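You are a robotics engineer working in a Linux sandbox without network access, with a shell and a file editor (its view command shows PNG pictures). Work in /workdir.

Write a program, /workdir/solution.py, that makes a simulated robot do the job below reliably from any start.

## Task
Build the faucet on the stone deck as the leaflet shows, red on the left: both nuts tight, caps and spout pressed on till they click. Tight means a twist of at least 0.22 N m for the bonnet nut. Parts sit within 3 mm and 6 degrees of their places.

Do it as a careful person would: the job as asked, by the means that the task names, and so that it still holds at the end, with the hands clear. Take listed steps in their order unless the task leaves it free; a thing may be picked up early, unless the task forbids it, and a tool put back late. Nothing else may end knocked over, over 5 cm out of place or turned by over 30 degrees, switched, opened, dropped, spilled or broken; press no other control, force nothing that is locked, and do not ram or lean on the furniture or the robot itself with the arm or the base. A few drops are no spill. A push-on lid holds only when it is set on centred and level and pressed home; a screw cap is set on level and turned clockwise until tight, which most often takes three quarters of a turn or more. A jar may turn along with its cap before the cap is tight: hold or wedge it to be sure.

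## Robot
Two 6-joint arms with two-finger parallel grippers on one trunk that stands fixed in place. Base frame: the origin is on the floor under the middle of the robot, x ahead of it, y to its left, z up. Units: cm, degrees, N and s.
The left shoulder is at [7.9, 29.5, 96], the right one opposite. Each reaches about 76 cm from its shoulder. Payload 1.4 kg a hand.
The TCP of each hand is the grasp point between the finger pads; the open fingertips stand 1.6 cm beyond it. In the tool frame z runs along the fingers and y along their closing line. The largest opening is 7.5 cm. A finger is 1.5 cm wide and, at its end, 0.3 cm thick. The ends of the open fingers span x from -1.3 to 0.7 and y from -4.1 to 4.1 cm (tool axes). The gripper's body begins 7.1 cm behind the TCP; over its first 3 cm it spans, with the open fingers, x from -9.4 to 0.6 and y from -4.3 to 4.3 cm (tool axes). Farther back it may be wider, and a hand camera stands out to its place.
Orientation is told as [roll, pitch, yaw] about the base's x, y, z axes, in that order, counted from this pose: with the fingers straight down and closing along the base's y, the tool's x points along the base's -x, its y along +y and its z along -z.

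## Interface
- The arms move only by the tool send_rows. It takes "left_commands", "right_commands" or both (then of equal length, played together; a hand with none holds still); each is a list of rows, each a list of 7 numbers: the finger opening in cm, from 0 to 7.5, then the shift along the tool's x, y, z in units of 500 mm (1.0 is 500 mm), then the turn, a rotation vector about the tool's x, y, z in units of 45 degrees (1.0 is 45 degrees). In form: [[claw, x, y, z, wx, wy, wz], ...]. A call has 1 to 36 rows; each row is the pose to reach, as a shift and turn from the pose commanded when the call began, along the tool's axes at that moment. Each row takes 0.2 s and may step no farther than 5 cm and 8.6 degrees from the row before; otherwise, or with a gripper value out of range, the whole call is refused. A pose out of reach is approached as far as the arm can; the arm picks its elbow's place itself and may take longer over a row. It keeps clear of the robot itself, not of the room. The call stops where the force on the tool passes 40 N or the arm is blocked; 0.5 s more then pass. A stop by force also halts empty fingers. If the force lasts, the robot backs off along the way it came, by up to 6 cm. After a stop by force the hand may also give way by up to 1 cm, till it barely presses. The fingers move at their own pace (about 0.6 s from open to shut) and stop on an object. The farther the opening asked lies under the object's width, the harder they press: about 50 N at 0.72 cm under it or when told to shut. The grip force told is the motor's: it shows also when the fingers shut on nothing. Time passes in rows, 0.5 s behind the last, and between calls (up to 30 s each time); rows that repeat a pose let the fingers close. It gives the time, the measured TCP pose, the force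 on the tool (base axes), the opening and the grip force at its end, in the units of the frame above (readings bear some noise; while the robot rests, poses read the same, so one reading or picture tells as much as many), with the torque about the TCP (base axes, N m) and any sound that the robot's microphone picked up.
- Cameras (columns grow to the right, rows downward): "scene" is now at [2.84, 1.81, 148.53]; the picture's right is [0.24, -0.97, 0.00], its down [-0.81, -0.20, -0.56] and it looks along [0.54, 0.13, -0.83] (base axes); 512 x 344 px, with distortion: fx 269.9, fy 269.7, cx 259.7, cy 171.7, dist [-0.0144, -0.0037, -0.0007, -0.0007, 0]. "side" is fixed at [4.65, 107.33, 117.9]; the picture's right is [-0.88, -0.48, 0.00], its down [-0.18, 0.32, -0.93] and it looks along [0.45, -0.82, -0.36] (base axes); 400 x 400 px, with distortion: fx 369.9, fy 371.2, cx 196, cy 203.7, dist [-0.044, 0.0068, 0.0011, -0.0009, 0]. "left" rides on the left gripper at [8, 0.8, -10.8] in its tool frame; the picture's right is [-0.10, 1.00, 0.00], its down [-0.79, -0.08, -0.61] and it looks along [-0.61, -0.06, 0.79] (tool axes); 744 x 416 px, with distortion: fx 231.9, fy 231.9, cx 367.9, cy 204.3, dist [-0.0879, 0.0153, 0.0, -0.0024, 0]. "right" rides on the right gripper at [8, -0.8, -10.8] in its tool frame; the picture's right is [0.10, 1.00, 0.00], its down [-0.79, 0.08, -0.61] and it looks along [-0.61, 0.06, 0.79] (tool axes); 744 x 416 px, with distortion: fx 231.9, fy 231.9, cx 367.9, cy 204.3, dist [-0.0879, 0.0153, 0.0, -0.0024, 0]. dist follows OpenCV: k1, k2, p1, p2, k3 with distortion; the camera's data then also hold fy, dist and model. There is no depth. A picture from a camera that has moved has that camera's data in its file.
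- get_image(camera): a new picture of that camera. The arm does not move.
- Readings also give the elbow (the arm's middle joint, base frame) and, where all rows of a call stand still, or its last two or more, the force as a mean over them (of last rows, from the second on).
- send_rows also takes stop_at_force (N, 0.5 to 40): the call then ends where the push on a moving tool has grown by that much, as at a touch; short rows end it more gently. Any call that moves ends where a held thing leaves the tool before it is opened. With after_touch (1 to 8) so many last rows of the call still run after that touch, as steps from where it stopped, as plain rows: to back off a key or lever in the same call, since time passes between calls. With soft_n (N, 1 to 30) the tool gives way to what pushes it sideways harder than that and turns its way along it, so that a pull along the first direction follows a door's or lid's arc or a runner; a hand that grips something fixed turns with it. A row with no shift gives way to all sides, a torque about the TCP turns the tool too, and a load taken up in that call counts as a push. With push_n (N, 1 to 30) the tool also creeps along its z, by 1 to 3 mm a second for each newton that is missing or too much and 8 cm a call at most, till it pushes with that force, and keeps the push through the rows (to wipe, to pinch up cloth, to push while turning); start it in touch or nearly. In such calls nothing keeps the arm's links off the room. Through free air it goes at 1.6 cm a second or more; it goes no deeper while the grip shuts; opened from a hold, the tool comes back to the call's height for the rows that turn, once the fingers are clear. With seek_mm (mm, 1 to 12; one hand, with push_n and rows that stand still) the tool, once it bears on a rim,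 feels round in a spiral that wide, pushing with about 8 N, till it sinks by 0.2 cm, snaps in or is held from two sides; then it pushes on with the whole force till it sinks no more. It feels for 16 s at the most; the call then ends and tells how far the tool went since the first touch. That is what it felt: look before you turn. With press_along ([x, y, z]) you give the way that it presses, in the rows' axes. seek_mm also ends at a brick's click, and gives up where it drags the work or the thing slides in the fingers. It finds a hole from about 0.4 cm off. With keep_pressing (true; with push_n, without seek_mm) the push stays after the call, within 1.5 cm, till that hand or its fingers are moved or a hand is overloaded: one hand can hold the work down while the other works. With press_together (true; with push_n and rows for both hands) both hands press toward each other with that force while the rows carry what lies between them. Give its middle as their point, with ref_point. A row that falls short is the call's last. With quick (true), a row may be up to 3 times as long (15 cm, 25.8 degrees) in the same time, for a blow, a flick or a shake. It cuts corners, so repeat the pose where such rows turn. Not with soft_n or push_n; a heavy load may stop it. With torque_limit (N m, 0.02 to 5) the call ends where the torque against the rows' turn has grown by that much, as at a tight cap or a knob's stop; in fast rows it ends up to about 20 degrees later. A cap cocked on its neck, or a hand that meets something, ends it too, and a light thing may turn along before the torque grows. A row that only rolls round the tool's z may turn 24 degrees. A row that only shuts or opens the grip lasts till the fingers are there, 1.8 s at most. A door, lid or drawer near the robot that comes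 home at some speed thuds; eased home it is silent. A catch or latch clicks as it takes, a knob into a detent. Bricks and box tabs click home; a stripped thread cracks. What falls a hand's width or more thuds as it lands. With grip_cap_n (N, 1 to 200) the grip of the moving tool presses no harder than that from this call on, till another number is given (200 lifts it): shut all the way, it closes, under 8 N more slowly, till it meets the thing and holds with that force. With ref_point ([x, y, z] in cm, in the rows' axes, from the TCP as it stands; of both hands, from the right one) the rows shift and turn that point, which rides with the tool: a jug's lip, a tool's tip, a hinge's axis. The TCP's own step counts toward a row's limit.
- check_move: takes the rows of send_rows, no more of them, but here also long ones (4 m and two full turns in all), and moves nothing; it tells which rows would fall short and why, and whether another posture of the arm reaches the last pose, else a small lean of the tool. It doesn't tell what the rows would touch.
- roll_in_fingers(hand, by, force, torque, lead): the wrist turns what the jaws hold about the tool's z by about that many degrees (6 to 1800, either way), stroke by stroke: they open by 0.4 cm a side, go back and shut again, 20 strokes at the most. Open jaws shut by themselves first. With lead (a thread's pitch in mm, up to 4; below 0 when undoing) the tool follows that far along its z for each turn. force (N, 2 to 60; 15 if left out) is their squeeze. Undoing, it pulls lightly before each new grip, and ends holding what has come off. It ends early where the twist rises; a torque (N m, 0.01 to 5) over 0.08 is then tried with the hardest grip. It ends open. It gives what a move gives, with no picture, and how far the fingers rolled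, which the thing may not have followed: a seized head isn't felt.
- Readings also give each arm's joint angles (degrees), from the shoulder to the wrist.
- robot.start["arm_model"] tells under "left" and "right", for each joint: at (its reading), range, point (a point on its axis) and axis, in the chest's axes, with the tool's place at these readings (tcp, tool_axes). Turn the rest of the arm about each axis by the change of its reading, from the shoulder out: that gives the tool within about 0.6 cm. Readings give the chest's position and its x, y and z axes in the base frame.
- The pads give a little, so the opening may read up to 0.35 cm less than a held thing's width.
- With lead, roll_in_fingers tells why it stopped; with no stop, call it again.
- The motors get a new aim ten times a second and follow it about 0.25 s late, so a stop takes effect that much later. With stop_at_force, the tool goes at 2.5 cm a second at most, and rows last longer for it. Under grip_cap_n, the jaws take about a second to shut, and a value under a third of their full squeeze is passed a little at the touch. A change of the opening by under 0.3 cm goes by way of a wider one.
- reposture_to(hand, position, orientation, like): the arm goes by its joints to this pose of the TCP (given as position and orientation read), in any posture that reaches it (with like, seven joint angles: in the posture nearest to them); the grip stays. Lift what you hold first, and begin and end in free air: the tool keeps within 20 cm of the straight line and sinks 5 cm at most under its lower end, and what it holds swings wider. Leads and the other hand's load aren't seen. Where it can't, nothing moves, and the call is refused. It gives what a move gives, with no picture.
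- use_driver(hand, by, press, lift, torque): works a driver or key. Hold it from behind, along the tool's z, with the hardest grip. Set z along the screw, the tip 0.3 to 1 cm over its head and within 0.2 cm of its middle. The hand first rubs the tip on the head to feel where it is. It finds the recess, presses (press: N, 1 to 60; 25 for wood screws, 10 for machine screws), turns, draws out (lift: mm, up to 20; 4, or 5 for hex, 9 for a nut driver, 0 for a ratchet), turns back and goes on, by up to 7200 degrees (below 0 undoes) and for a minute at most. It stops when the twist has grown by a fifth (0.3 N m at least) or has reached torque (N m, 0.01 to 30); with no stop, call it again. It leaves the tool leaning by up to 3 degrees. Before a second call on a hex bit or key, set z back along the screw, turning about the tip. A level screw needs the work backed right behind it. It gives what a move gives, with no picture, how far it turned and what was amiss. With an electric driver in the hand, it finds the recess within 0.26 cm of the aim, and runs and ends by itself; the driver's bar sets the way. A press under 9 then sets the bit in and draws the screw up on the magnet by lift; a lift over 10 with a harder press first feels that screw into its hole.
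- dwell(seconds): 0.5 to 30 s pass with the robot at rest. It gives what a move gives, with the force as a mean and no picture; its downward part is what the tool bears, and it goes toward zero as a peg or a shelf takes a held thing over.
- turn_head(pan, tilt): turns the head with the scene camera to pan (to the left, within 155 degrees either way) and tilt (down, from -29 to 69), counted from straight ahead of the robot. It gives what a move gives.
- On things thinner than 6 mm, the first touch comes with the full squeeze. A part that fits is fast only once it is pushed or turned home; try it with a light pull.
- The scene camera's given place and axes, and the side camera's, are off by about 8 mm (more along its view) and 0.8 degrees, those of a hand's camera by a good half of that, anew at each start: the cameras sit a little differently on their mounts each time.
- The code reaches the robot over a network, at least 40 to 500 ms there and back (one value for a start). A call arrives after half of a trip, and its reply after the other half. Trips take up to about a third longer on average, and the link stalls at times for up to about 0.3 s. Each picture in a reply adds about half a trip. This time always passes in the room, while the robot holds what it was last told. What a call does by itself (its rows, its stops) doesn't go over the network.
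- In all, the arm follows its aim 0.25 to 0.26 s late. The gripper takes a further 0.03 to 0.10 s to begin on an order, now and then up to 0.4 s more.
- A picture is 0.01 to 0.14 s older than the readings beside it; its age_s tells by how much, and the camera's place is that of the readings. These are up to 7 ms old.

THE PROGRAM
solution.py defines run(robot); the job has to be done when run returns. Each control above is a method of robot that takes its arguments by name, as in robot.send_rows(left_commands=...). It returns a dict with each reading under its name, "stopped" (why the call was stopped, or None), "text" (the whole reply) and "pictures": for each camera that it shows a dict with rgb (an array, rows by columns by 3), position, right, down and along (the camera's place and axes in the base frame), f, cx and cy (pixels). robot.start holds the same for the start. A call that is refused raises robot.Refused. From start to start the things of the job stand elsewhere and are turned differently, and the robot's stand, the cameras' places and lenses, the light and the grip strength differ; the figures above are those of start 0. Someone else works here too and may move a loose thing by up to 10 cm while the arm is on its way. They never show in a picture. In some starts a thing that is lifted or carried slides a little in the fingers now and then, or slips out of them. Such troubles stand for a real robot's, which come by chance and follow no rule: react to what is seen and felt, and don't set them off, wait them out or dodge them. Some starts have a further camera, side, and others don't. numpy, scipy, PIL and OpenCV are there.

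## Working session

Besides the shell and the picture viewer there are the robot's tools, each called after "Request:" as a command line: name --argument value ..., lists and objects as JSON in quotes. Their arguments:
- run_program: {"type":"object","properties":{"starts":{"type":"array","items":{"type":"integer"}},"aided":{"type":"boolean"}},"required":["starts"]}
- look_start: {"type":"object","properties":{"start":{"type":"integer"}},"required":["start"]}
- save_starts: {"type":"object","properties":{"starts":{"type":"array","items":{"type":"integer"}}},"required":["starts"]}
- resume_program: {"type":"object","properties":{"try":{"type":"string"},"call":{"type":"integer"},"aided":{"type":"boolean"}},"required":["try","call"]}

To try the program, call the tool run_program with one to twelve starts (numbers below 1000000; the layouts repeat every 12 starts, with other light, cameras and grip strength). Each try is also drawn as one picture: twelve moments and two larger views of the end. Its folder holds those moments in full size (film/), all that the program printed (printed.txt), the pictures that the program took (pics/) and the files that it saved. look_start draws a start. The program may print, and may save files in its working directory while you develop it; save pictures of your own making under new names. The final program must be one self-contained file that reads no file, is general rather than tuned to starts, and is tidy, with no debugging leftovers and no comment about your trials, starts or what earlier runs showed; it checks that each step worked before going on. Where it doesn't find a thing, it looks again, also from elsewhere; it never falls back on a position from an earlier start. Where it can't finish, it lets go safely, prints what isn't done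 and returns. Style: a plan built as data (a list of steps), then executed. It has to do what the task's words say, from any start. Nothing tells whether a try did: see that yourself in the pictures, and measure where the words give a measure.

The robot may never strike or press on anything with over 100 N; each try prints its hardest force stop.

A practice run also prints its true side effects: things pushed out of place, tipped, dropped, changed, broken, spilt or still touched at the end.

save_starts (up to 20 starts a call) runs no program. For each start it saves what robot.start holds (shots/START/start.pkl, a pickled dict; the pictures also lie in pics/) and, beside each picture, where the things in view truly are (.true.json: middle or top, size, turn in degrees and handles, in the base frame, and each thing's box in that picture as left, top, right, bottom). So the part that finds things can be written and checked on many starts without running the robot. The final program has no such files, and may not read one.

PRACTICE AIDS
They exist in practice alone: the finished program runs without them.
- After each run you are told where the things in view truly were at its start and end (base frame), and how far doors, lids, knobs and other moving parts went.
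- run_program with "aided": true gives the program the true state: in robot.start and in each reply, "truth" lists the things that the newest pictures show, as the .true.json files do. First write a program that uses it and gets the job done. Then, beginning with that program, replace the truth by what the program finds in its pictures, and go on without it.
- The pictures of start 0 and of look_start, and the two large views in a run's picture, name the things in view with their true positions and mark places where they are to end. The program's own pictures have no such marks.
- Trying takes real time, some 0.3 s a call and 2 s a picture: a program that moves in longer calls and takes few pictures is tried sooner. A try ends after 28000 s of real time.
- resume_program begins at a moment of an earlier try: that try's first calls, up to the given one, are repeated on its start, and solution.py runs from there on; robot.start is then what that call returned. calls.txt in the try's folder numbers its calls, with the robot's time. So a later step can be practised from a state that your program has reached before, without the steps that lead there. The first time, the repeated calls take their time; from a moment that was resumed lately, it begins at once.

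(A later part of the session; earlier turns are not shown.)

```bash
cd /workdir/runs; cut -c1-230 014_start0/trace.txt | head -150
```

```text
STEP 0 find_all call 0 t 0 cpu 1
  surveyed, missing: []
  off: []
STEP 1 fit red cartridge hot call 33 t 80.7 cpu 52
  approach red cartridge at [38.48 36.55 74.03] left lean 30 tip 2.8 off -2 spare 28.4
    look[35] d:T1.13 t:T1.34 t:T1.20 ch:T1.54 rc:T1.19 err [-0.05 -0.07  0.07] tilt 0/0
    look[37] rc:T1.10 err [-0.04 -0.05  0.06] tilt 0/1
    crept in 4, miss [ 0.07 -0.07 -0.05]
    shut gap 1.55 force 49.8
    look[44] rc:T1.06 err [-0.03 -0.06  0.18] tilt 0/1 deckpos [-18.14   7.58] foot -2.9
  insert left lean 30 tip 2.8 off -3 spare 9.9
    look[47] d:T1.02 rc:T1.06 err [-0.14  0.05  0.13] tilt 1/0 deckpos [-0.88 10.19] foot 5.5
    look[49] d:T0.99 rc:T0.96 err [-0.08  0.    0.1 ] tilt 1/1 deckpos [-1.28 10.18] foot 3.5
    crept in 5, miss [-0.04  0.03  0.13]
    look[55] d:T1.01 rc:T1.02 err [-0.14  0.03  0.12] tilt 1/1 deckpos [-0.88 10.19] foot 2.1
    crept in 4, miss [ 0.01 -0.   -0.08]
    press[60] 9  F [-3.5  0.1  9.7] gap 1.55 foot [-0.9  10.06 -0.11]
    look[64] d:T1.04 rc:T1.32 err [-0.12  0.02  0.05] tilt 0/0 deckpos [-0.88 10.19] foot -0.0
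STEP 2 press_home red cartridge hot call 64 t 120.2 cpu 54
STEP 3 fit blue cartridge cold call 64 t 120.2 cpu 54
  approach blue cartridge at [52.03 -5.85 74.39] left lean 41 tip 2.8 off -2 spare 8.1
    look[68] d:-0.00 t:-0.00 t:T1.26 eh:T1.19 bn:-0.86 lr:T1.07 s:T1.06 bc:T1.45 err [ 0.11 -0.21  0.1 ] tilt 0/1
    look[70] bc:T1.28 err [ 0.11 -0.2   0.12] tilt 0/1
    crept in 4, miss [-0.05  0.06  0.07]
    shut gap 1.55 force 49.6
    look[77] bc:T1.17 err [-0.04 -0.31  0.42] tilt 0/0 deckpos [ -5.39 -34.8 ] foot -2.6
  insert left lean 41 tip 2.8 off -2 spare 14.2
    look[80] d:T0.91/0.92 bc:T1.01 err [-0.01 -0.02  0.02] tilt 1/1 deckpos [ -1.92 -10.24] foot 5.5
    look[82] d:T0.90/0.90 bc:T0.96 err [-0.01  0.01 -0.03] tilt 1/1 deckpos [ -1.72 -10.33] foot 3.9
    crept in 4, miss [ 0.02 -0.05  0.15]
    look[87] d:T0.87/0.88 bc:T1.01 err [ 0.07 -0.04  0.07] tilt 1/1 deckpos [ -1.12 -10.22] foot 2.2
    crept in 2, miss [ 0.01 -0.04  0.07]
    press[90] 9  F [-5.  1.  8.] gap 1.55 foot [ -0.86 -10.37  -0.1 ]
    look[94] d:T0.91/0.91 bc:T1.26 err [-0.1  -0.06  0.07] tilt 0/0 deckpos [ -0.92 -10.12] foot -0.0
STEP 4 press_home blue cartridge cold call 94 t 158.7 cpu 55
STEP 5 fit bonnet nut hot call 94 t 158.7 cpu 55
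  approach bonnet nut at [51.41 51.61 74.37] left lean 30 tip 0.45 off 44 spare 9.3
    look[98] d:-0.76 t:T1.13 t:-0.00 eh:T1.20 lb:T1.09 bn:T1.25 err [-0.16 -0.06  0.  ] tilt 0/0
    look[100] bn:T1.25 err [-0.16 -0.05  0.  ] tilt 0/0
    crept in 4, miss [-0.06 -0.03 -0.01]
    shut gap 3.63 force 50.0
    look[107] bn:T1.14 err [-0.15 -0.02  0.21] tilt 1/1 deckpos [-5.29 22.41] foot -2.7
  insert left lean 30 tip 0.45 off -3 spare 10.1
    look[110] d:T0.97 rc:T1.27 bn:T1.02 err [-0.1   0.04  0.08] tilt 1/1 deckpos [-1.28 10.38] foot 11.3
    look[112] d:T0.99 rc:T1.22 bn:T0.96 err [-0.15 -0.01 -0.  ] tilt 1/1 deckpos [-1.48 10.08] foot 9.2
    crept in 4, miss [ 0.02 -0.06  0.17]
    look[117] d:T0.98 rc:T1.16 bn:T0.97 err [-0.12 -0.01  0.06] tilt 1/1 deckpos [-0.88 10.19] foot 8.0
    crept in 6, miss [ 0.06 -0.04  0.12]
    press[124] 6  F [-1.8  0.8  8. ] gap 3.63 foot [-1.01 10.02  1.52]
    look[128] d:T0.93/0.93 bn:T1.01 err [-0.11 -0.01  0.03] tilt 0/0 deckpos [-0.88 10.19] foot 1.6
STEP 6 press_home bonnet nut hot call 128 t 203.5 cpu 58
STEP 7 tighten bonnet nut hot call 128 t 203.5 cpu 58
  approach bonnet nut at [55.58 39.34 82.16] left lean 30 tip 0.45 off 63 spare 4.9
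    look[130] d:-0.82 t:T1.18 t:-0.00 bn:T1.06 err [-0.11 -0.02  0.01] tilt 0/0 deckpos [-0.88 10.19] foot 1.6
    look[132] bn:T1.04 err [-0.11 -0.02  0.01] tilt 0/0 deckpos [-0.88 10.19] foot 1.6
    crept in 4, miss [-0.    0.05 -0.02]
    shut gap 3.56 force 50.5
    swung to -118 of -120 F [-6.8 -3.1  1.5] T [-0.05  0.32  0.11] gap 3.56
    shut gap 3.63 force 49.9
    swung to -119 of -120 F [-9.1 -2.7 -1. ] T [ 0.03 -0.03  0.07] gap 3.6
    shut gap 3.7 force 49.5
    swung to -119 of -120 F [-7.4 -2.9 -2.8] T [-0.15  0.2   0.13] gap 3.7
    shut gap 3.7 force 50.2
    swung to -118 of -120 F [-7.3 -2.4 -1.8] T [-0.2   0.33  0.17] gap 3.7
    shut gap 3.63 force 49.8
    swung to -119 of -120 F [-8.3 -2.6 -1.3] T [0.07 0.04 0.13] gap 3.56
    shut gap 3.63 force 50.4
    swung to -118 of -120 F [-8.1 -3.5 -0.7] T [-0.1   0.31  0.09] gap 3.56
    shut gap 3.63 force 50.2
    swung to -119 of -120 F [-7.4 -4.6 -2.4] T [0.01 0.16 0.09] gap 3.56
    shut gap 3.66 force 49.5
    swung to -119 of -120 F [-8.  -3.1 -2.1] T [0.03 0.04 0.15] gap 3.63
    shut gap 3.7 force 50.0
    swung to -118 of -120 F [-8.1 -1.8 -0.6] T [-0.12  0.23  0.15] gap 3.7
    shut gap 3.7 force 49.7
    [174] stopped in row 11 (left hand): the torque grew by the amount asked; the commanded pose is now the measured one
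    swung to -64 of -120 F [-2.4  0.4  0.6] T [-0.01 -0.14 -0.39] gap 3.7
STEP 8 fit bonnet nut cold call 179 t 341.7 cpu 60
  approach bonnet nut at [53.95  1.63 74.29] left lean 41 tip 0.45 off -3 spare 10.9
    look[183] d:-0.64 t:-0.00 t:T1.01 eh:T1.20 ch:-0.00 bn:T1.28 err [ 0.08 -0.15 -0.01] tilt 0/0
    look[185] bn:T1.23 err [ 0.06 -0.16  0.  ] tilt 0/0
    crept in 4, miss [0.03 0.05 0.06]
    shut gap 3.7 force 49.8
    look[192] bn:T1.11 err [0.22 0.1  0.27] tilt 1/1 deckpos [ -1.71 -27.83] foot -2.8
  insert left lean 41 tip 0.45 off -2 spare 14.5
    look[195] d:T0.93/0.94 bc:T1.34 bn:T0.99 err [-0.1  -0.01 -0.  ] tilt 1/1 deckpos [-0.63 -9.81] foot 10.6
    look[197] d:T0.91/0.92 bc:T1.26 bn:T1.02 err [-0.05  0.03  0.02] tilt 0/0 deckpos [-0.53 -9.91] foot 9.4
    crept in 4, miss [-0.07 -0.05 -0.1 ]
    look[202] d:T0.94/0.95 bc:T1.25 bn:T0.97 err [-0.06 -0.01  0.  ] tilt 0/1 deckpos [ -1.02 -10.12] foot 8.3
    crept in 5, miss [0.07 0.02 0.03]
    press[208] 6  F [-0.7  1.2  7.6] gap 3.56 foot [ -0.82 -10.39   1.63]
    look[212] d:T0.87/0.88 bn:T1.02 err [ 0.01 -0.04  0.03] tilt 0/0 deckpos [ -1.02 -10.12] foot 1.6
STEP 9 press_home bonnet nut cold call 212 t 383.6 cpu 62
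STEP 10 tighten bonnet nut cold call 212 t 383.6 cpu 62
  approach bonnet nut at [55.74 18.99 82.13] left lean 36 tip 0.45 off 58 spare 6.6
    look[214] d:T0.90/0.89 t:T1.31 t:-0.00 bn:T1.10 err [ 0.01 -0.05  0.03] tilt 0/0 deckpos [ -1.02 -10.12] foot 1.6
    look[216] bn:T1.08 err [ 0.02 -0.05  0.02] tilt 0/0 deckpos [ -1.02 -10.12] foot 1.6
    crept in 4, miss [ 0.05 -0.01 -0.03]
    shut gap 3.7 force 49.7
    swung to -117 of -120 F [-7.5 -0.7 -4.3] T [0.08 0.29 0.11] gap 3.7
    shut gap 3.66 force 49.6
    swung to -117 of -120 F [-8.  -0.3 -1.1] T [0.06 0.45 0.13] gap 3.66
    shut gap 3.53 force 50.1
    swung to -117 of -120 F [-9.7  0.3  1.2] T [0.07 0.07 0.09] gap 3.53
    shut gap 3.63 force 50.0
    swung to -117 of -120 F [-8.7 -0.3 -0.6] T [0.01 0.31 0.14] gap 3.6
    shut gap 3.7 force 50.4
    swung to -117 of -120 F [-9.3 -0.5 -3.2] T [-0.08  0.45  0.12] gap 3.7
    shut gap 3.7 force 50.5
    swung to -117 of -120 F [-9.7 -0.1  0.1] T [-0.01  0.3   0.11] gap 3.7
    shut gap 3.6 force 49.3
    swung to -117 of -120 F [-6.7 -1.  -1.4] T [0.11 0.33 0.1 ] gap 3.56
    shut gap 3.53 force 49.6
    swung to -117 of -120 F [-7.3 -0.9  1.2] T [0.07 0.2  0.08] gap 3.53
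    shut gap 3.63 force 50.1
    swung to -117 of -120 F [-9.5  0.1 -2.2] T [-0.01  0.27  0.1 ] gap 3.63
    shut gap 3.7 force 50.6
    [258] stopped in row 8 (left hand): the torque grew by the amount asked; the commanded pose is now the measured one
    swung to -47 of -120 F [-7.2  3.4 -1.8] T [-0.02 -0.19 -0.3 ] gap 3.7
STEP 11 fit tall base hot call 264 t 518.6 cpu 63
  approach tall base at [44.3  22.27 73.96] left lean 36 tip 1.35 off 2 spare 25.2
    look[268] d:T1.16 t:-1.19 t:T1.14 tb:-0.00 tb:T1.07 err [ 0.02 -0.04  0.11] tilt 0/0
    look[270] tb:T0.99 err [ 0.03 -0.04  0.1 ] tilt 0/0
    crept in 4, miss [ 0.08  0.02 -0.08]
    shut gap 4.55 force 50.0
    look[277] tb:T1.00 err [-0.15 -0.15  0.17] tilt 0/1 deckpos [-12.48  -6.82] foot -3.0
  insert left lean 36 tip 1.35 off -3 spare 13.0
    look[280] d:T0.95/0.94 rc:T1.32 tb:T0.89/0.90 err [-0.14  0.03  0.09] tilt 1/0 deckpos [-1.48 10.38] foot 11.3
    look[282] d:T0.92/0.93 rc:T1.20 tb:T0.87/0.87 err [-0.11 -0.04  0.07] tilt 0/1 deckpos [-1.88 10.37] foot 9.1
    crept in 3, miss [-0.06 -0.08 -0.18]
    look[286] d:T0.91/0.92 rc:T1.20 tb:T0.87/0.88 err [-0.18 -0.01  0.02] tilt 0/1 deckpos [-0.78 10.29] foot 8.3
    crept in 6, miss [ 0.02 -0.07  0.04]
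    press[293] 7  F [-9.4 -0.3  6. ] gap 4.55 foot [-0.88 10.04 -0.08]
    look[297] d:T0.88/0.89 tb:F0.57 err [-0.2   0.    0.14] tilt 0/0 deckpos [-0.78 10.19] foot -0.0
STEP 12 press_home tall base hot call 297 t 559.4 cpu 66
STEP 13 fit tall base cold call 297 t 559.4 cpu 66
  approach tall base at [34.5  21.64 73.96] left lean 36 tip 1.35 off 1 spare 34.5
    look[301] d:T1.17 t:T1.18 t:T1.28 tb:T1.05 err [-0.06 -0.09  0.1 ] tilt 0/0
    look[303] tb:T1.07 err [-0.05 -0.09  0.08] tilt 0/0
    crept in 7, miss [-0.13  0.08  0.02]
    shut gap 4.59 force 50.1
    look[313] tb:T1.03 err [-0.07 -0.2   0.1 ] tilt 1/2 deckpos [-22.37  -7.69] foot -2.2
  insert left lean 36 tip 1.35 off -2 spare 12.7
    look[316] d:T0.88/0.88 bc:T1.26 tb:T0.98 err [0.03 0.05 0.06] tilt 1/1 deckpos [ -1.12 -10.42] foot 11.6
    look[318] d:T0.94/0.94 bc:T1.21 tb:T0.97 err [0.01 0.07 0.09] tilt 0/1 deckpos [ -1.52 -10.13] foot 9.5
    crept in 3, miss [-0.02 -0.    0.06]
    look[322] d:T0.90/0.89 bc:T1.19 tb:T0.99 err [-0.03  0.01  0.07] tilt 0/1 deckpos [ -1.12 -10.12] foot 8.1
    crept in 7, miss [-0.01 -0.05  0.06]
    press[330] 7  F [-9.8  2.6  7.5] gap 4.59 foot [ -0.92 -10.36  -0.11]
    look[334] d:T0.91/0.90 tb:F0.55 err [-0.12  0.06  0.17] tilt 0/1 deckpos [ -0.92 -10.22] foot -0.0
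```

```bash
cd /workdir/runs; cut -c1-210 014_start0/trace.txt | tail -n +151 | grep -v "crept in" | sed 's/; the commanded pose is now the measured one//' | head -150
```

```text
STEP 14 press_home tall base cold call 334 t 606.3 cpu 68
STEP 15 fit cross handle hot call 334 t 606.3 cpu 68
  approach cross handle at [34.28 44.44 74.14] left lean 30 tip 0.45 off 49 spare 27.9
    look[338] d:-0.70 t:T1.26 t:-0.00 ch:T1.34 err [-0.11 -0.09 -0.  ] tilt 9/8 yawerr -0
    look[340] ch:T1.34 err [-0.1  -0.09 -0.02] tilt 9/9 yawerr -0
    shut gap 6.73 force 49.2
    look[348] ch:T1.13 err [-0.16 -0.14  0.12] tilt 8/8 yawerr 1 deckpos [-22.97  15.2 ] foot -2.7 yaw -14
  insert left lean 30 tip 0.45 off -10 spare 8.9
    look[351] d:T1.03 rc:T1.28 ch:T1.08 err [-0.18  0.04  0.07] tilt 3/1 yawerr -0 deckpos [-1.08 10.38] foot 11.4 yaw 2
    look[353] d:T0.99 rc:-1.09 ch:T1.03 err [-0.08  0.02  0.11] tilt 3/2 yawerr 0 deckpos [-1.78 10.17] foot 8.9 yaw 1
    look[359] d:T0.95 rc:-0.77 ch:T1.02 err [-0.1   0.02  0.11] tilt 3/2 yawerr 0 deckpos [-0.98 10.08] foot 7.5 yaw 1
    press[364] 8  F [ 0.6  2.1 12.8] gap 6.73 foot [-0.93 10.06  4.63]
    look[368] d:T0.94/0.94 ch:F0.57 err [-0.11  0.09  0.06] tilt 0/0 yawerr -0 deckpos [-0.88 10.09] foot 4.8 yaw 1
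STEP 16 press_home cross handle hot call 368 t 650.5 cpu 70
STEP 17 square cross handle hot call 368 t 650.5 cpu 70
STEP 18 fit cross handle cold call 368 t 650.5 cpu 70
  approach cross handle at [41.05  4.86 74.38] left lean 30 tip 0.45 off 51 spare 15.1
    look[372] d:T0.93/1.01 t:T1.41 t:T1.33 ch:T0.78/0.79 err [ 0.03 -0.16  0.07] tilt 0/1 yawerr 1
    look[374] ch:T0.76/0.75 err [ 0.03 -0.16  0.08] tilt 0/1 yawerr 1
    shut gap 6.73 force 49.2
    look[381] ch:T1.12 err [ 0.03 -0.08  0.28] tilt 1/2 yawerr 1 deckpos [-15.88 -24.18] foot -2.4 yaw 14
  insert left lean 30 tip 0.45 off 13 spare 8.9
    look[384] d:T1.04 bc:T1.41 ch:T1.10 err [-0.04 -0.    0.14] tilt 1/1 yawerr 1 deckpos [-1.43 -9.93] foot 11.2 yaw 1
    look[386] d:T1.00 bc:-1.33 ch:T1.11 err [-0.1   0.05  0.07] tilt 1/1 yawerr 0 deckpos [-1.63 -9.93] foot 8.7 yaw 1
    look[393] d:T1.02 bc:-1.26 ch:T1.12 err [-0.09 -0.02  0.12] tilt 0/1 yawerr 0 deckpos [ -1.02 -10.12] foot 8.1 yaw 1
    press[396] 8  F [ 2.3  0.1 13.8] gap 6.73 foot [ -1.12 -10.28   4.6 ]
    look[400] d:T0.98 ch:F0.55 err [-0.09 -0.    0.1 ] tilt 0/1 yawerr -0 deckpos [ -1.02 -10.12] foot 4.8 yaw 1
STEP 19 press_home cross handle cold call 400 t 691.2 cpu 72
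STEP 20 square cross handle cold call 400 t 691.2 cpu 72
STEP 21 fit red index cap hot call 400 t 691.2 cpu 72
  approach red index cap at [38.85 69.01 74.37] left lean 36 tip 0.35 off 34 spare 11.4
    look[404] d:-0.09 t:T1.25 t:-0.00 lb:T1.16 ric:T1.11 err [-0.12  0.1   0.1 ] tilt 0/0
    look[406] ric:T1.11 err [-0.17  0.07  0.15] tilt 0/0
    shut gap 2.05 force 49.6
    look[413] ric:T1.02 err [-0.33  0.21  0.28] tilt 1/2 deckpos [-18.4   39.69] foot -2.8
  insert left lean 36 tip 0.35 off -3 spare 11.0
    look[416] d:T0.95/0.96 rc:-1.42 ric:T0.88/0.87 err [ 0.09 -0.03 -0.04] tilt 1/1 deckpos [-1.58 10.47] foot 11.1
    look[418] d:T0.93/0.93 rc:-1.17 ric:T0.91/0.91 err [ 0.05  0.   -0.04] tilt 1/2 deckpos [-1.98 10.27] foot 8.9
    look[425] d:T0.94/0.94 rc:-1.02 ric:T0.89/0.89 err [0.01 0.05 0.02] tilt 1/1 deckpos [-0.68 10.19] foot 8.6
    [428] heard: snap
    press[428] 5  F [-3.2 -0.7  7.2] gap 2.05 foot [-0.82 10.12  6.85]
    press[429] 28  F [-15.   -1.1  35.8] gap 2.05 foot [-1.08 10.03  5.55]
    [430] heard: pop
    [432] heard: snap
    look[433] d:T0.94/0.95 ric:T1.13 err [-0.1  -0.01  0.13] tilt 0/0 deckpos [-0.88 10.19] foot 7.0
STEP 22 press_home red index cap hot call 433 t 735.0 cpu 75
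  approach red index cap at [55.57 39.34 87.57] left lean 36 tip 0.35 off 3 spare 11.0
    look[435] d:T0.98 t:T1.44 t:-0.00 ric:T1.24 err [-0.1  -0.01  0.1 ] tilt 0/0 deckpos [-0.88 10.19] foot 7.0
    look[437] ric:T1.21 err [-0.09 -0.01  0.09] tilt 0/0 deckpos [-0.88 10.19] foot 7.0
    shut gap 2.05 force 49.8
    press[444] 5  F [-4.8 -1.7  7.9] gap 2.05 foot [-0.96 10.11  6.91]
    press[445] 28  F [-12.8  -0.9  34.1] gap 2.05 foot [-1.2  10.01  5.65]
    [446] heard: pop
    look[449] d:T0.92/0.92 ric:T1.18 err [-0.1  -0.03  0.04] tilt 0/0 deckpos [-0.88 10.19] foot 7.2
press_home red index cap hot: the red index cap does not go home
  approach red index cap at [55.58 39.31 87.68] left lean 41 tip 0.35 off 3 spare 13.0
    look[451] d:T0.97 t:T1.42 t:-0.00 ric:T1.13 err [-0.09 -0.03  0.04] tilt 0/0 deckpos [-0.88 10.19] foot 7.2
    look[453] ric:T1.19 err [-0.08 -0.02  0.02] tilt 0/0 deckpos [-0.88 10.19] foot 7.2
    shut gap 2.05 force 50.2
    [459] heard: snap
    press[459] 5  F [-10.2  -0.7   5. ] gap 2.05 foot [-0.9  10.07  6.98]
    [460] stopped in row 10 (left hand): the force on the tool passed its limit at 45 N (the readings are from after the stop)
    press[460] 28  F [-3.5 -0.3 10.9] gap 2.05 foot [-0.83 10.09  6.83]
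    look[464] d:T0.96 ric:T1.21 err [-0.1  -0.02  0.01] tilt 0/0 deckpos [-0.88 10.19] foot 7.0
press_home red index cap hot: the red index cap does not go home
  approach red index cap at [55.57 39.33 87.56] left lean 36 tip 0.35 off 3 spare 10.9
    look[466] d:T1.00 t:T1.44 t:-0.00 ric:T1.19 err [-0.09 -0.01  0.02] tilt 0/0 deckpos [-0.88 10.19] foot 7.0
    look[468] ric:T1.14 err [-0.08 -0.01  0.02] tilt 0/0 deckpos [-0.88 10.19] foot 7.0
    shut gap 2.05 force 49.9
    press[474] 5  F [-7.3 -1.5  5.7] gap 2.05 foot [-0.98 10.22  6.98]
    press[475] 28  F [-15.   -2.5  33.6] gap 2.05 foot [-1.16 10.    5.71]
    look[479] d:T0.93/0.93 ric:T1.20 err [-0.11 -0.01  0.01] tilt 0/0 deckpos [-0.88 10.19] foot 7.0
press_home red index cap hot: the red index cap does not go home
  approach red index cap at [55.56 39.34 87.55] left lean 36 tip 0.35 off 2 spare 11.0
    look[481] d:T0.99 t:T1.45 t:-0.00 ric:T1.17 err [-0.1  -0.01  0.01] tilt 0/0 deckpos [-0.88 10.19] foot 7.0
    look[483] ric:T1.15 err [-0.09 -0.    0.  ] tilt 0/0 deckpos [-0.88 10.19] foot 7.0
    shut gap 2.05 force 50.0
    press[489] 5  F [-5.6 -0.5  6. ] gap 2.05 foot [-0.96 10.16  7.01]
    press[490] 28  F [-14.8  -1.9  34.8] gap 2.05 foot [-1.17  9.97  5.73]
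    look[494] d:T0.94/0.93 ric:T1.20 err [-0.11 -0.    0.03] tilt 0/0 deckpos [-0.88 10.19] foot 7.0
press_home red index cap hot: the red index cap does not go home
  approach red index cap at [55.56 39.35 87.57] left lean 36 tip 0.35 off 2 spare 11.0
    look[496] d:T0.99 t:T1.47 t:-0.00 ric:T1.14 err [-0.1   0.    0.02] tilt 0/0 deckpos [-0.88 10.19] foot 7.0
    look[498] ric:T1.19 err [-0.09  0.01  0.01] tilt 0/0 deckpos [-0.88 10.19] foot 7.0
    shut gap 2.05 force 49.6
    press[504] 5  F [0.8 0.1 6.8] gap 2.05 foot [-0.94 10.11  7.03]
    press[505] 28  F [-15.6  -2.   34.6] gap 2.05 foot [-1.19 10.02  5.71]
    look[509] d:T0.91/0.92 ric:T1.24 err [-0.11 -0.01  0.02] tilt 0/0 deckpos [-0.88 10.19] foot 7.0
press_home red index cap hot: the red index cap does not go home
FAILED 22
STEP 23 fit blue index cap cold call 509 t 829.0 cpu 81
  approach blue index cap at [ 38.8  -14.29  74.48] left lean 36 tip 0.35 off -22 spare 8.6
    look[513] d:-0.00 t:-0.00 t:T1.24 lr:T0.98 wrc:T0.73/0.78 bic:T1.05 err [ 0.18 -0.26  0.12] tilt 0/1
    look[515] bic:T0.96 err [ 0.19 -0.25  0.12] tilt 0/1
    shut gap 2.05 force 50.5
    look[523] bic:T0.94/0.95 err [-0.05 -0.33  0.35] tilt 1/2 deckpos [-18.55 -43.13] foot -2.2
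  insert left lean 36 tip 0.35 off -2 spare 11.1
    look[526] d:T0.93/0.95 bc:-1.34 bic:T0.99 err [0.16 0.01 0.  ] tilt 0/1 deckpos [ -1.92 -10.24] foot 11.4
    look[528] d:T0.92/0.92 bc:-1.26 bic:T0.98 err [ 0.11  0.01 -0.01] tilt 1/1 deckpos [ -1.92 -10.24] foot 9.5
    look[533] d:T0.90/0.89 bc:-0.00 bic:T0.93/0.93 err [ 0.17 -0.08  0.01] tilt 1/1 deckpos [ -1.32 -10.12] foot 8.2
    [535] heard: snap
    press[535] 5  F [ 0.8 -0.5  9.9] gap 2.05 foot [ -0.82 -10.12   6.84]
    press[536] 28  F [-14.5   5.9  35.2] gap 2.05 foot [ -1.08 -10.27   5.6 ]
    [537] heard: pop | stopped in row 1 (left hand): the force on the tool passed its limit at 40 N (the readings are from after the stop)
    [538] heard: snap
    look[540] d:T0.89/0.90 bic:T0.96 err [-0.2   0.11  0.16] tilt 0/0 deckpos [ -0.92 -10.22] foot 7.0
STEP 24 press_home blue index cap cold call 540 t 870.4 cpu 84
  approach blue index cap at [55.6  19.06 87.59] left lean 41 tip 0.35 off -2 spare 12.9
    look[542] d:T0.71/0.71 t:-0.00 t:T1.06 bic:T1.04 err [-0.18  0.1   0.16] tilt 0/0 deckpos [ -0.92 -10.22] foot 7.0
    look[544] bic:T1.00 err [-0.17  0.09  0.14] tilt 0/1 deckpos [ -0.92 -10.22] foot 7.0
    shut gap 2.01 force 50.0
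    press[551] 5  F [-4.3  0.   5.4] gap 2.01 foot [ -1.03 -10.03   7.07]
    [552] stopped in row 10 (left hand): the force on the tool passed its limit at 44 N (the readings are from after the stop)
    press[552] 28  F [ 0.2 -0.3  9.8] gap 2.01 foot [ -1.   -10.24   6.89]
    look[556] d:T0.83/0.81 bic:T0.94 err [-0.2   0.1   0.14] tilt 0/1 deckpos [ -0.92 -10.22] foot 7.0
press_home blue index cap cold: the blue index cap does not go home
  approach blue index cap at [55.59 19.04 87.57] left lean 36 tip 0.35 off 5 spare 10.8
    look[558] d:T0.91/0.91 t:-0.00 t:T1.05 bic:T1.06 err [-0.18  0.08  0.16] tilt 0/1 deckpos [ -0.92 -10.22] foot 7.0
    look[560] bic:T0.97 err [-0.17  0.08  0.14] tilt 0/1 deckpos [ -0.92 -10.22] foot 7.0
    shut gap 2.05 force 50.0
    press[567] 5  F [-6.9  1.5  3.6] gap 2.05 foot [ -1.07 -10.04   7.  ]
    press[568] 28  F [-14.4   4.6  34.8] gap 2.05 foot [ -1.36 -10.18   5.68]
    look[572] d:T0.96 bic:T0.91 err [-0.19  0.11  0.18] tilt 0/0 deckpos [ -0.92 -10.22] foot 7.0
press_home blue index cap cold: the blue index cap does not go home
  approach blue index cap at [55.6  19.06 87.61] left lean 41 tip 0.35 off 4 spare 12.9
    look[574] d:T0.93/0.93 t:-0.00 t:T1.08 bic:T1.05 err [-0.18  0.1   0.17] tilt 0/0 deckpos [ -0.92 -10.22] foot 7.0
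    look[576] bic:T0.92 err [-0.17  0.1   0.16] tilt 0/0 deckpos [ -0.92 -10.22] foot 7.0
    shut gap 2.05 force 50.3
    press[582] 5  F [-6.2  1.7  5.3] gap 2.05 foot [ -1.08 -10.2    7.08]
    [583] stopped in row 10 (left hand): the force on the tool passed its limit at 44 N (the readings are from after the stop)
    press[583] 28  F [-1.1  0.  10.6] gap 2.05 foot [ -1.03 -10.23   6.89]
    look[587] d:T0.92/0.92 bic:T0.92 err [-0.11  0.09  0.15] tilt 0/1 deckpos [ -1.02 -10.22] foot 7.0
press_home blue index cap cold: the blue index cap does not go home
  approach blue index cap at [55.59 19.04 87.58] left lean 36 tip 0.35 off 3 spare 10.8
    look[589] d:T0.95 t:-0.00 t:T1.07 bic:T1.07 err [-0.08  0.09  0.16] tilt 0/1 deckpos [ -1.02 -10.22] foot 7.0
    look[591] bic:T0.93 err [-0.08  0.09  0.16] tilt 0/0 deckpos [ -1.02 -10.22] foot 7.0
    shut gap 2.05 force 50.2
    press[597] 5  F [-6.6  1.3  3.2] gap 2.05 foot [ -1.08 -10.19   7.07]
    press[598] 28  F [-15.4   3.6  35. ] gap 2.05 foot [ -1.39 -10.21   5.71]
    [599] heard: pop
    [601] heard: snap
    look[602] d:T0.93/0.94 bic:T0.94 err [-0.1   0.02  0.17] tilt 0/0 deckpos [ -1.02 -10.12] foot 7.0
press_home blue index cap cold: the blue index cap does not go home
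  approach blue index cap at [55.59 19.07 87.6 ] left lean 41 tip 0.35 off -4 spare 12.9
    look[604] d:T0.74/0.74 t:-0.00 t:T1.05 bic:T1.04 err [-0.09  0.01  0.17] tilt 0/0 deckpos [ -1.02 -10.12] foot 7.0
    look[606] bic:T0.99 err [-0.08  0.01  0.15] tilt 0/0 deckpos [ -1.02 -10.12] foot 7.0
    shut gap 2.01 force 49.7
    press[612] 5  F [-3.4  0.8  4.4] gap 2.01 foot [ -1.15 -10.24   7.07]
    [613] stopped in row 10 (left hand): the force on the tool passed its limit at 44 N (the readings are from after the stop)
    press[613] 28  F [0.6 0.5 9. ] gap 2.01 foot [ -1.07 -10.23   6.92]
```

```bash
cd /workdir; wc -l src/*.py dev/*.py; cat dev/build.sh
```

```text
   116 src/10_geometry.py
   157 src/20_shapes.py
   129 src/30_things.py
   207 src/40_vision.py
   128 src/50_kinematics.py
    77 src/60_belief.py
   108 src/70_arm.py
   250 src/80_scene.py
   187 src/85_planning.py
   201 src/90_worker.py
   199 src/92_fitter.py
    50 src/99_plan.py
    14 dev/a1.py
    10 dev/a2.py
     9 dev/a3.py
    18 dev/a4.py
    15 dev/a5.py
    37 dev/a6.py
     8 dev/a7.py
    20 dev/a8.py
    16 dev/a9.py
    35 dev/b1.py
    14 dev/b10.py
     9 dev/b11.py
    12 dev/b2.py
     9 dev/b3.py
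    17 dev/b4.py
    12 dev/b5.py
    57 dev/b6.py
    12 dev/b7.py
    13 dev/b8.py
    16 dev/b9.py
    84 dev/base.py
     9 dev/c1.py
     6 dev/c2.py
    19 dev/c3.py
    19 dev/c4.py
    15 dev/c5.py
    16 dev/c6.py
    12 dev/c7.py
     5 dev/c8.py
    46 dev/cal.py
     9 dev/d1.py
    14 dev/d2.py
    16 dev/d3.py
    28 dev/data.py
    48 dev/e1.py
    17 dev/e2.py
    31 dev/e3.py
     8 dev/e4.py
    21 dev/e5.py
     5 dev/e6.py
    15 dev/e7.py
     9 dev/e8.py
    15 dev/e9.py
    12 dev/f1.py
    66 dev/fit.py
    29 dev/lib.py
    39 dev/m1.py
    43 dev/p1.py
    18 dev/p2.py
     5 dev/p3.py
    19 dev/p4.py
    22 dev/p5.py
     9 dev/p6.py
    12 dev/p7.py
     5 dev/p8.py
   168 dev/spy.py
   132 dev/vis.py
    41 dev/x1.py
    26 dev/x2.py
    33 dev/x3.py
    22 dev/x4.py
    80 dev/x5.py
    31 dev/x6.py
   210 dev/xrig.py
  3651 total
#!/bin/bash
# usage: dev/build.sh extra.py ...   -> solution.py
cd /workdir && cat src/*.py "$@" > solution.py && python3 -m py_compile solution.py && wc -l solution.py
```

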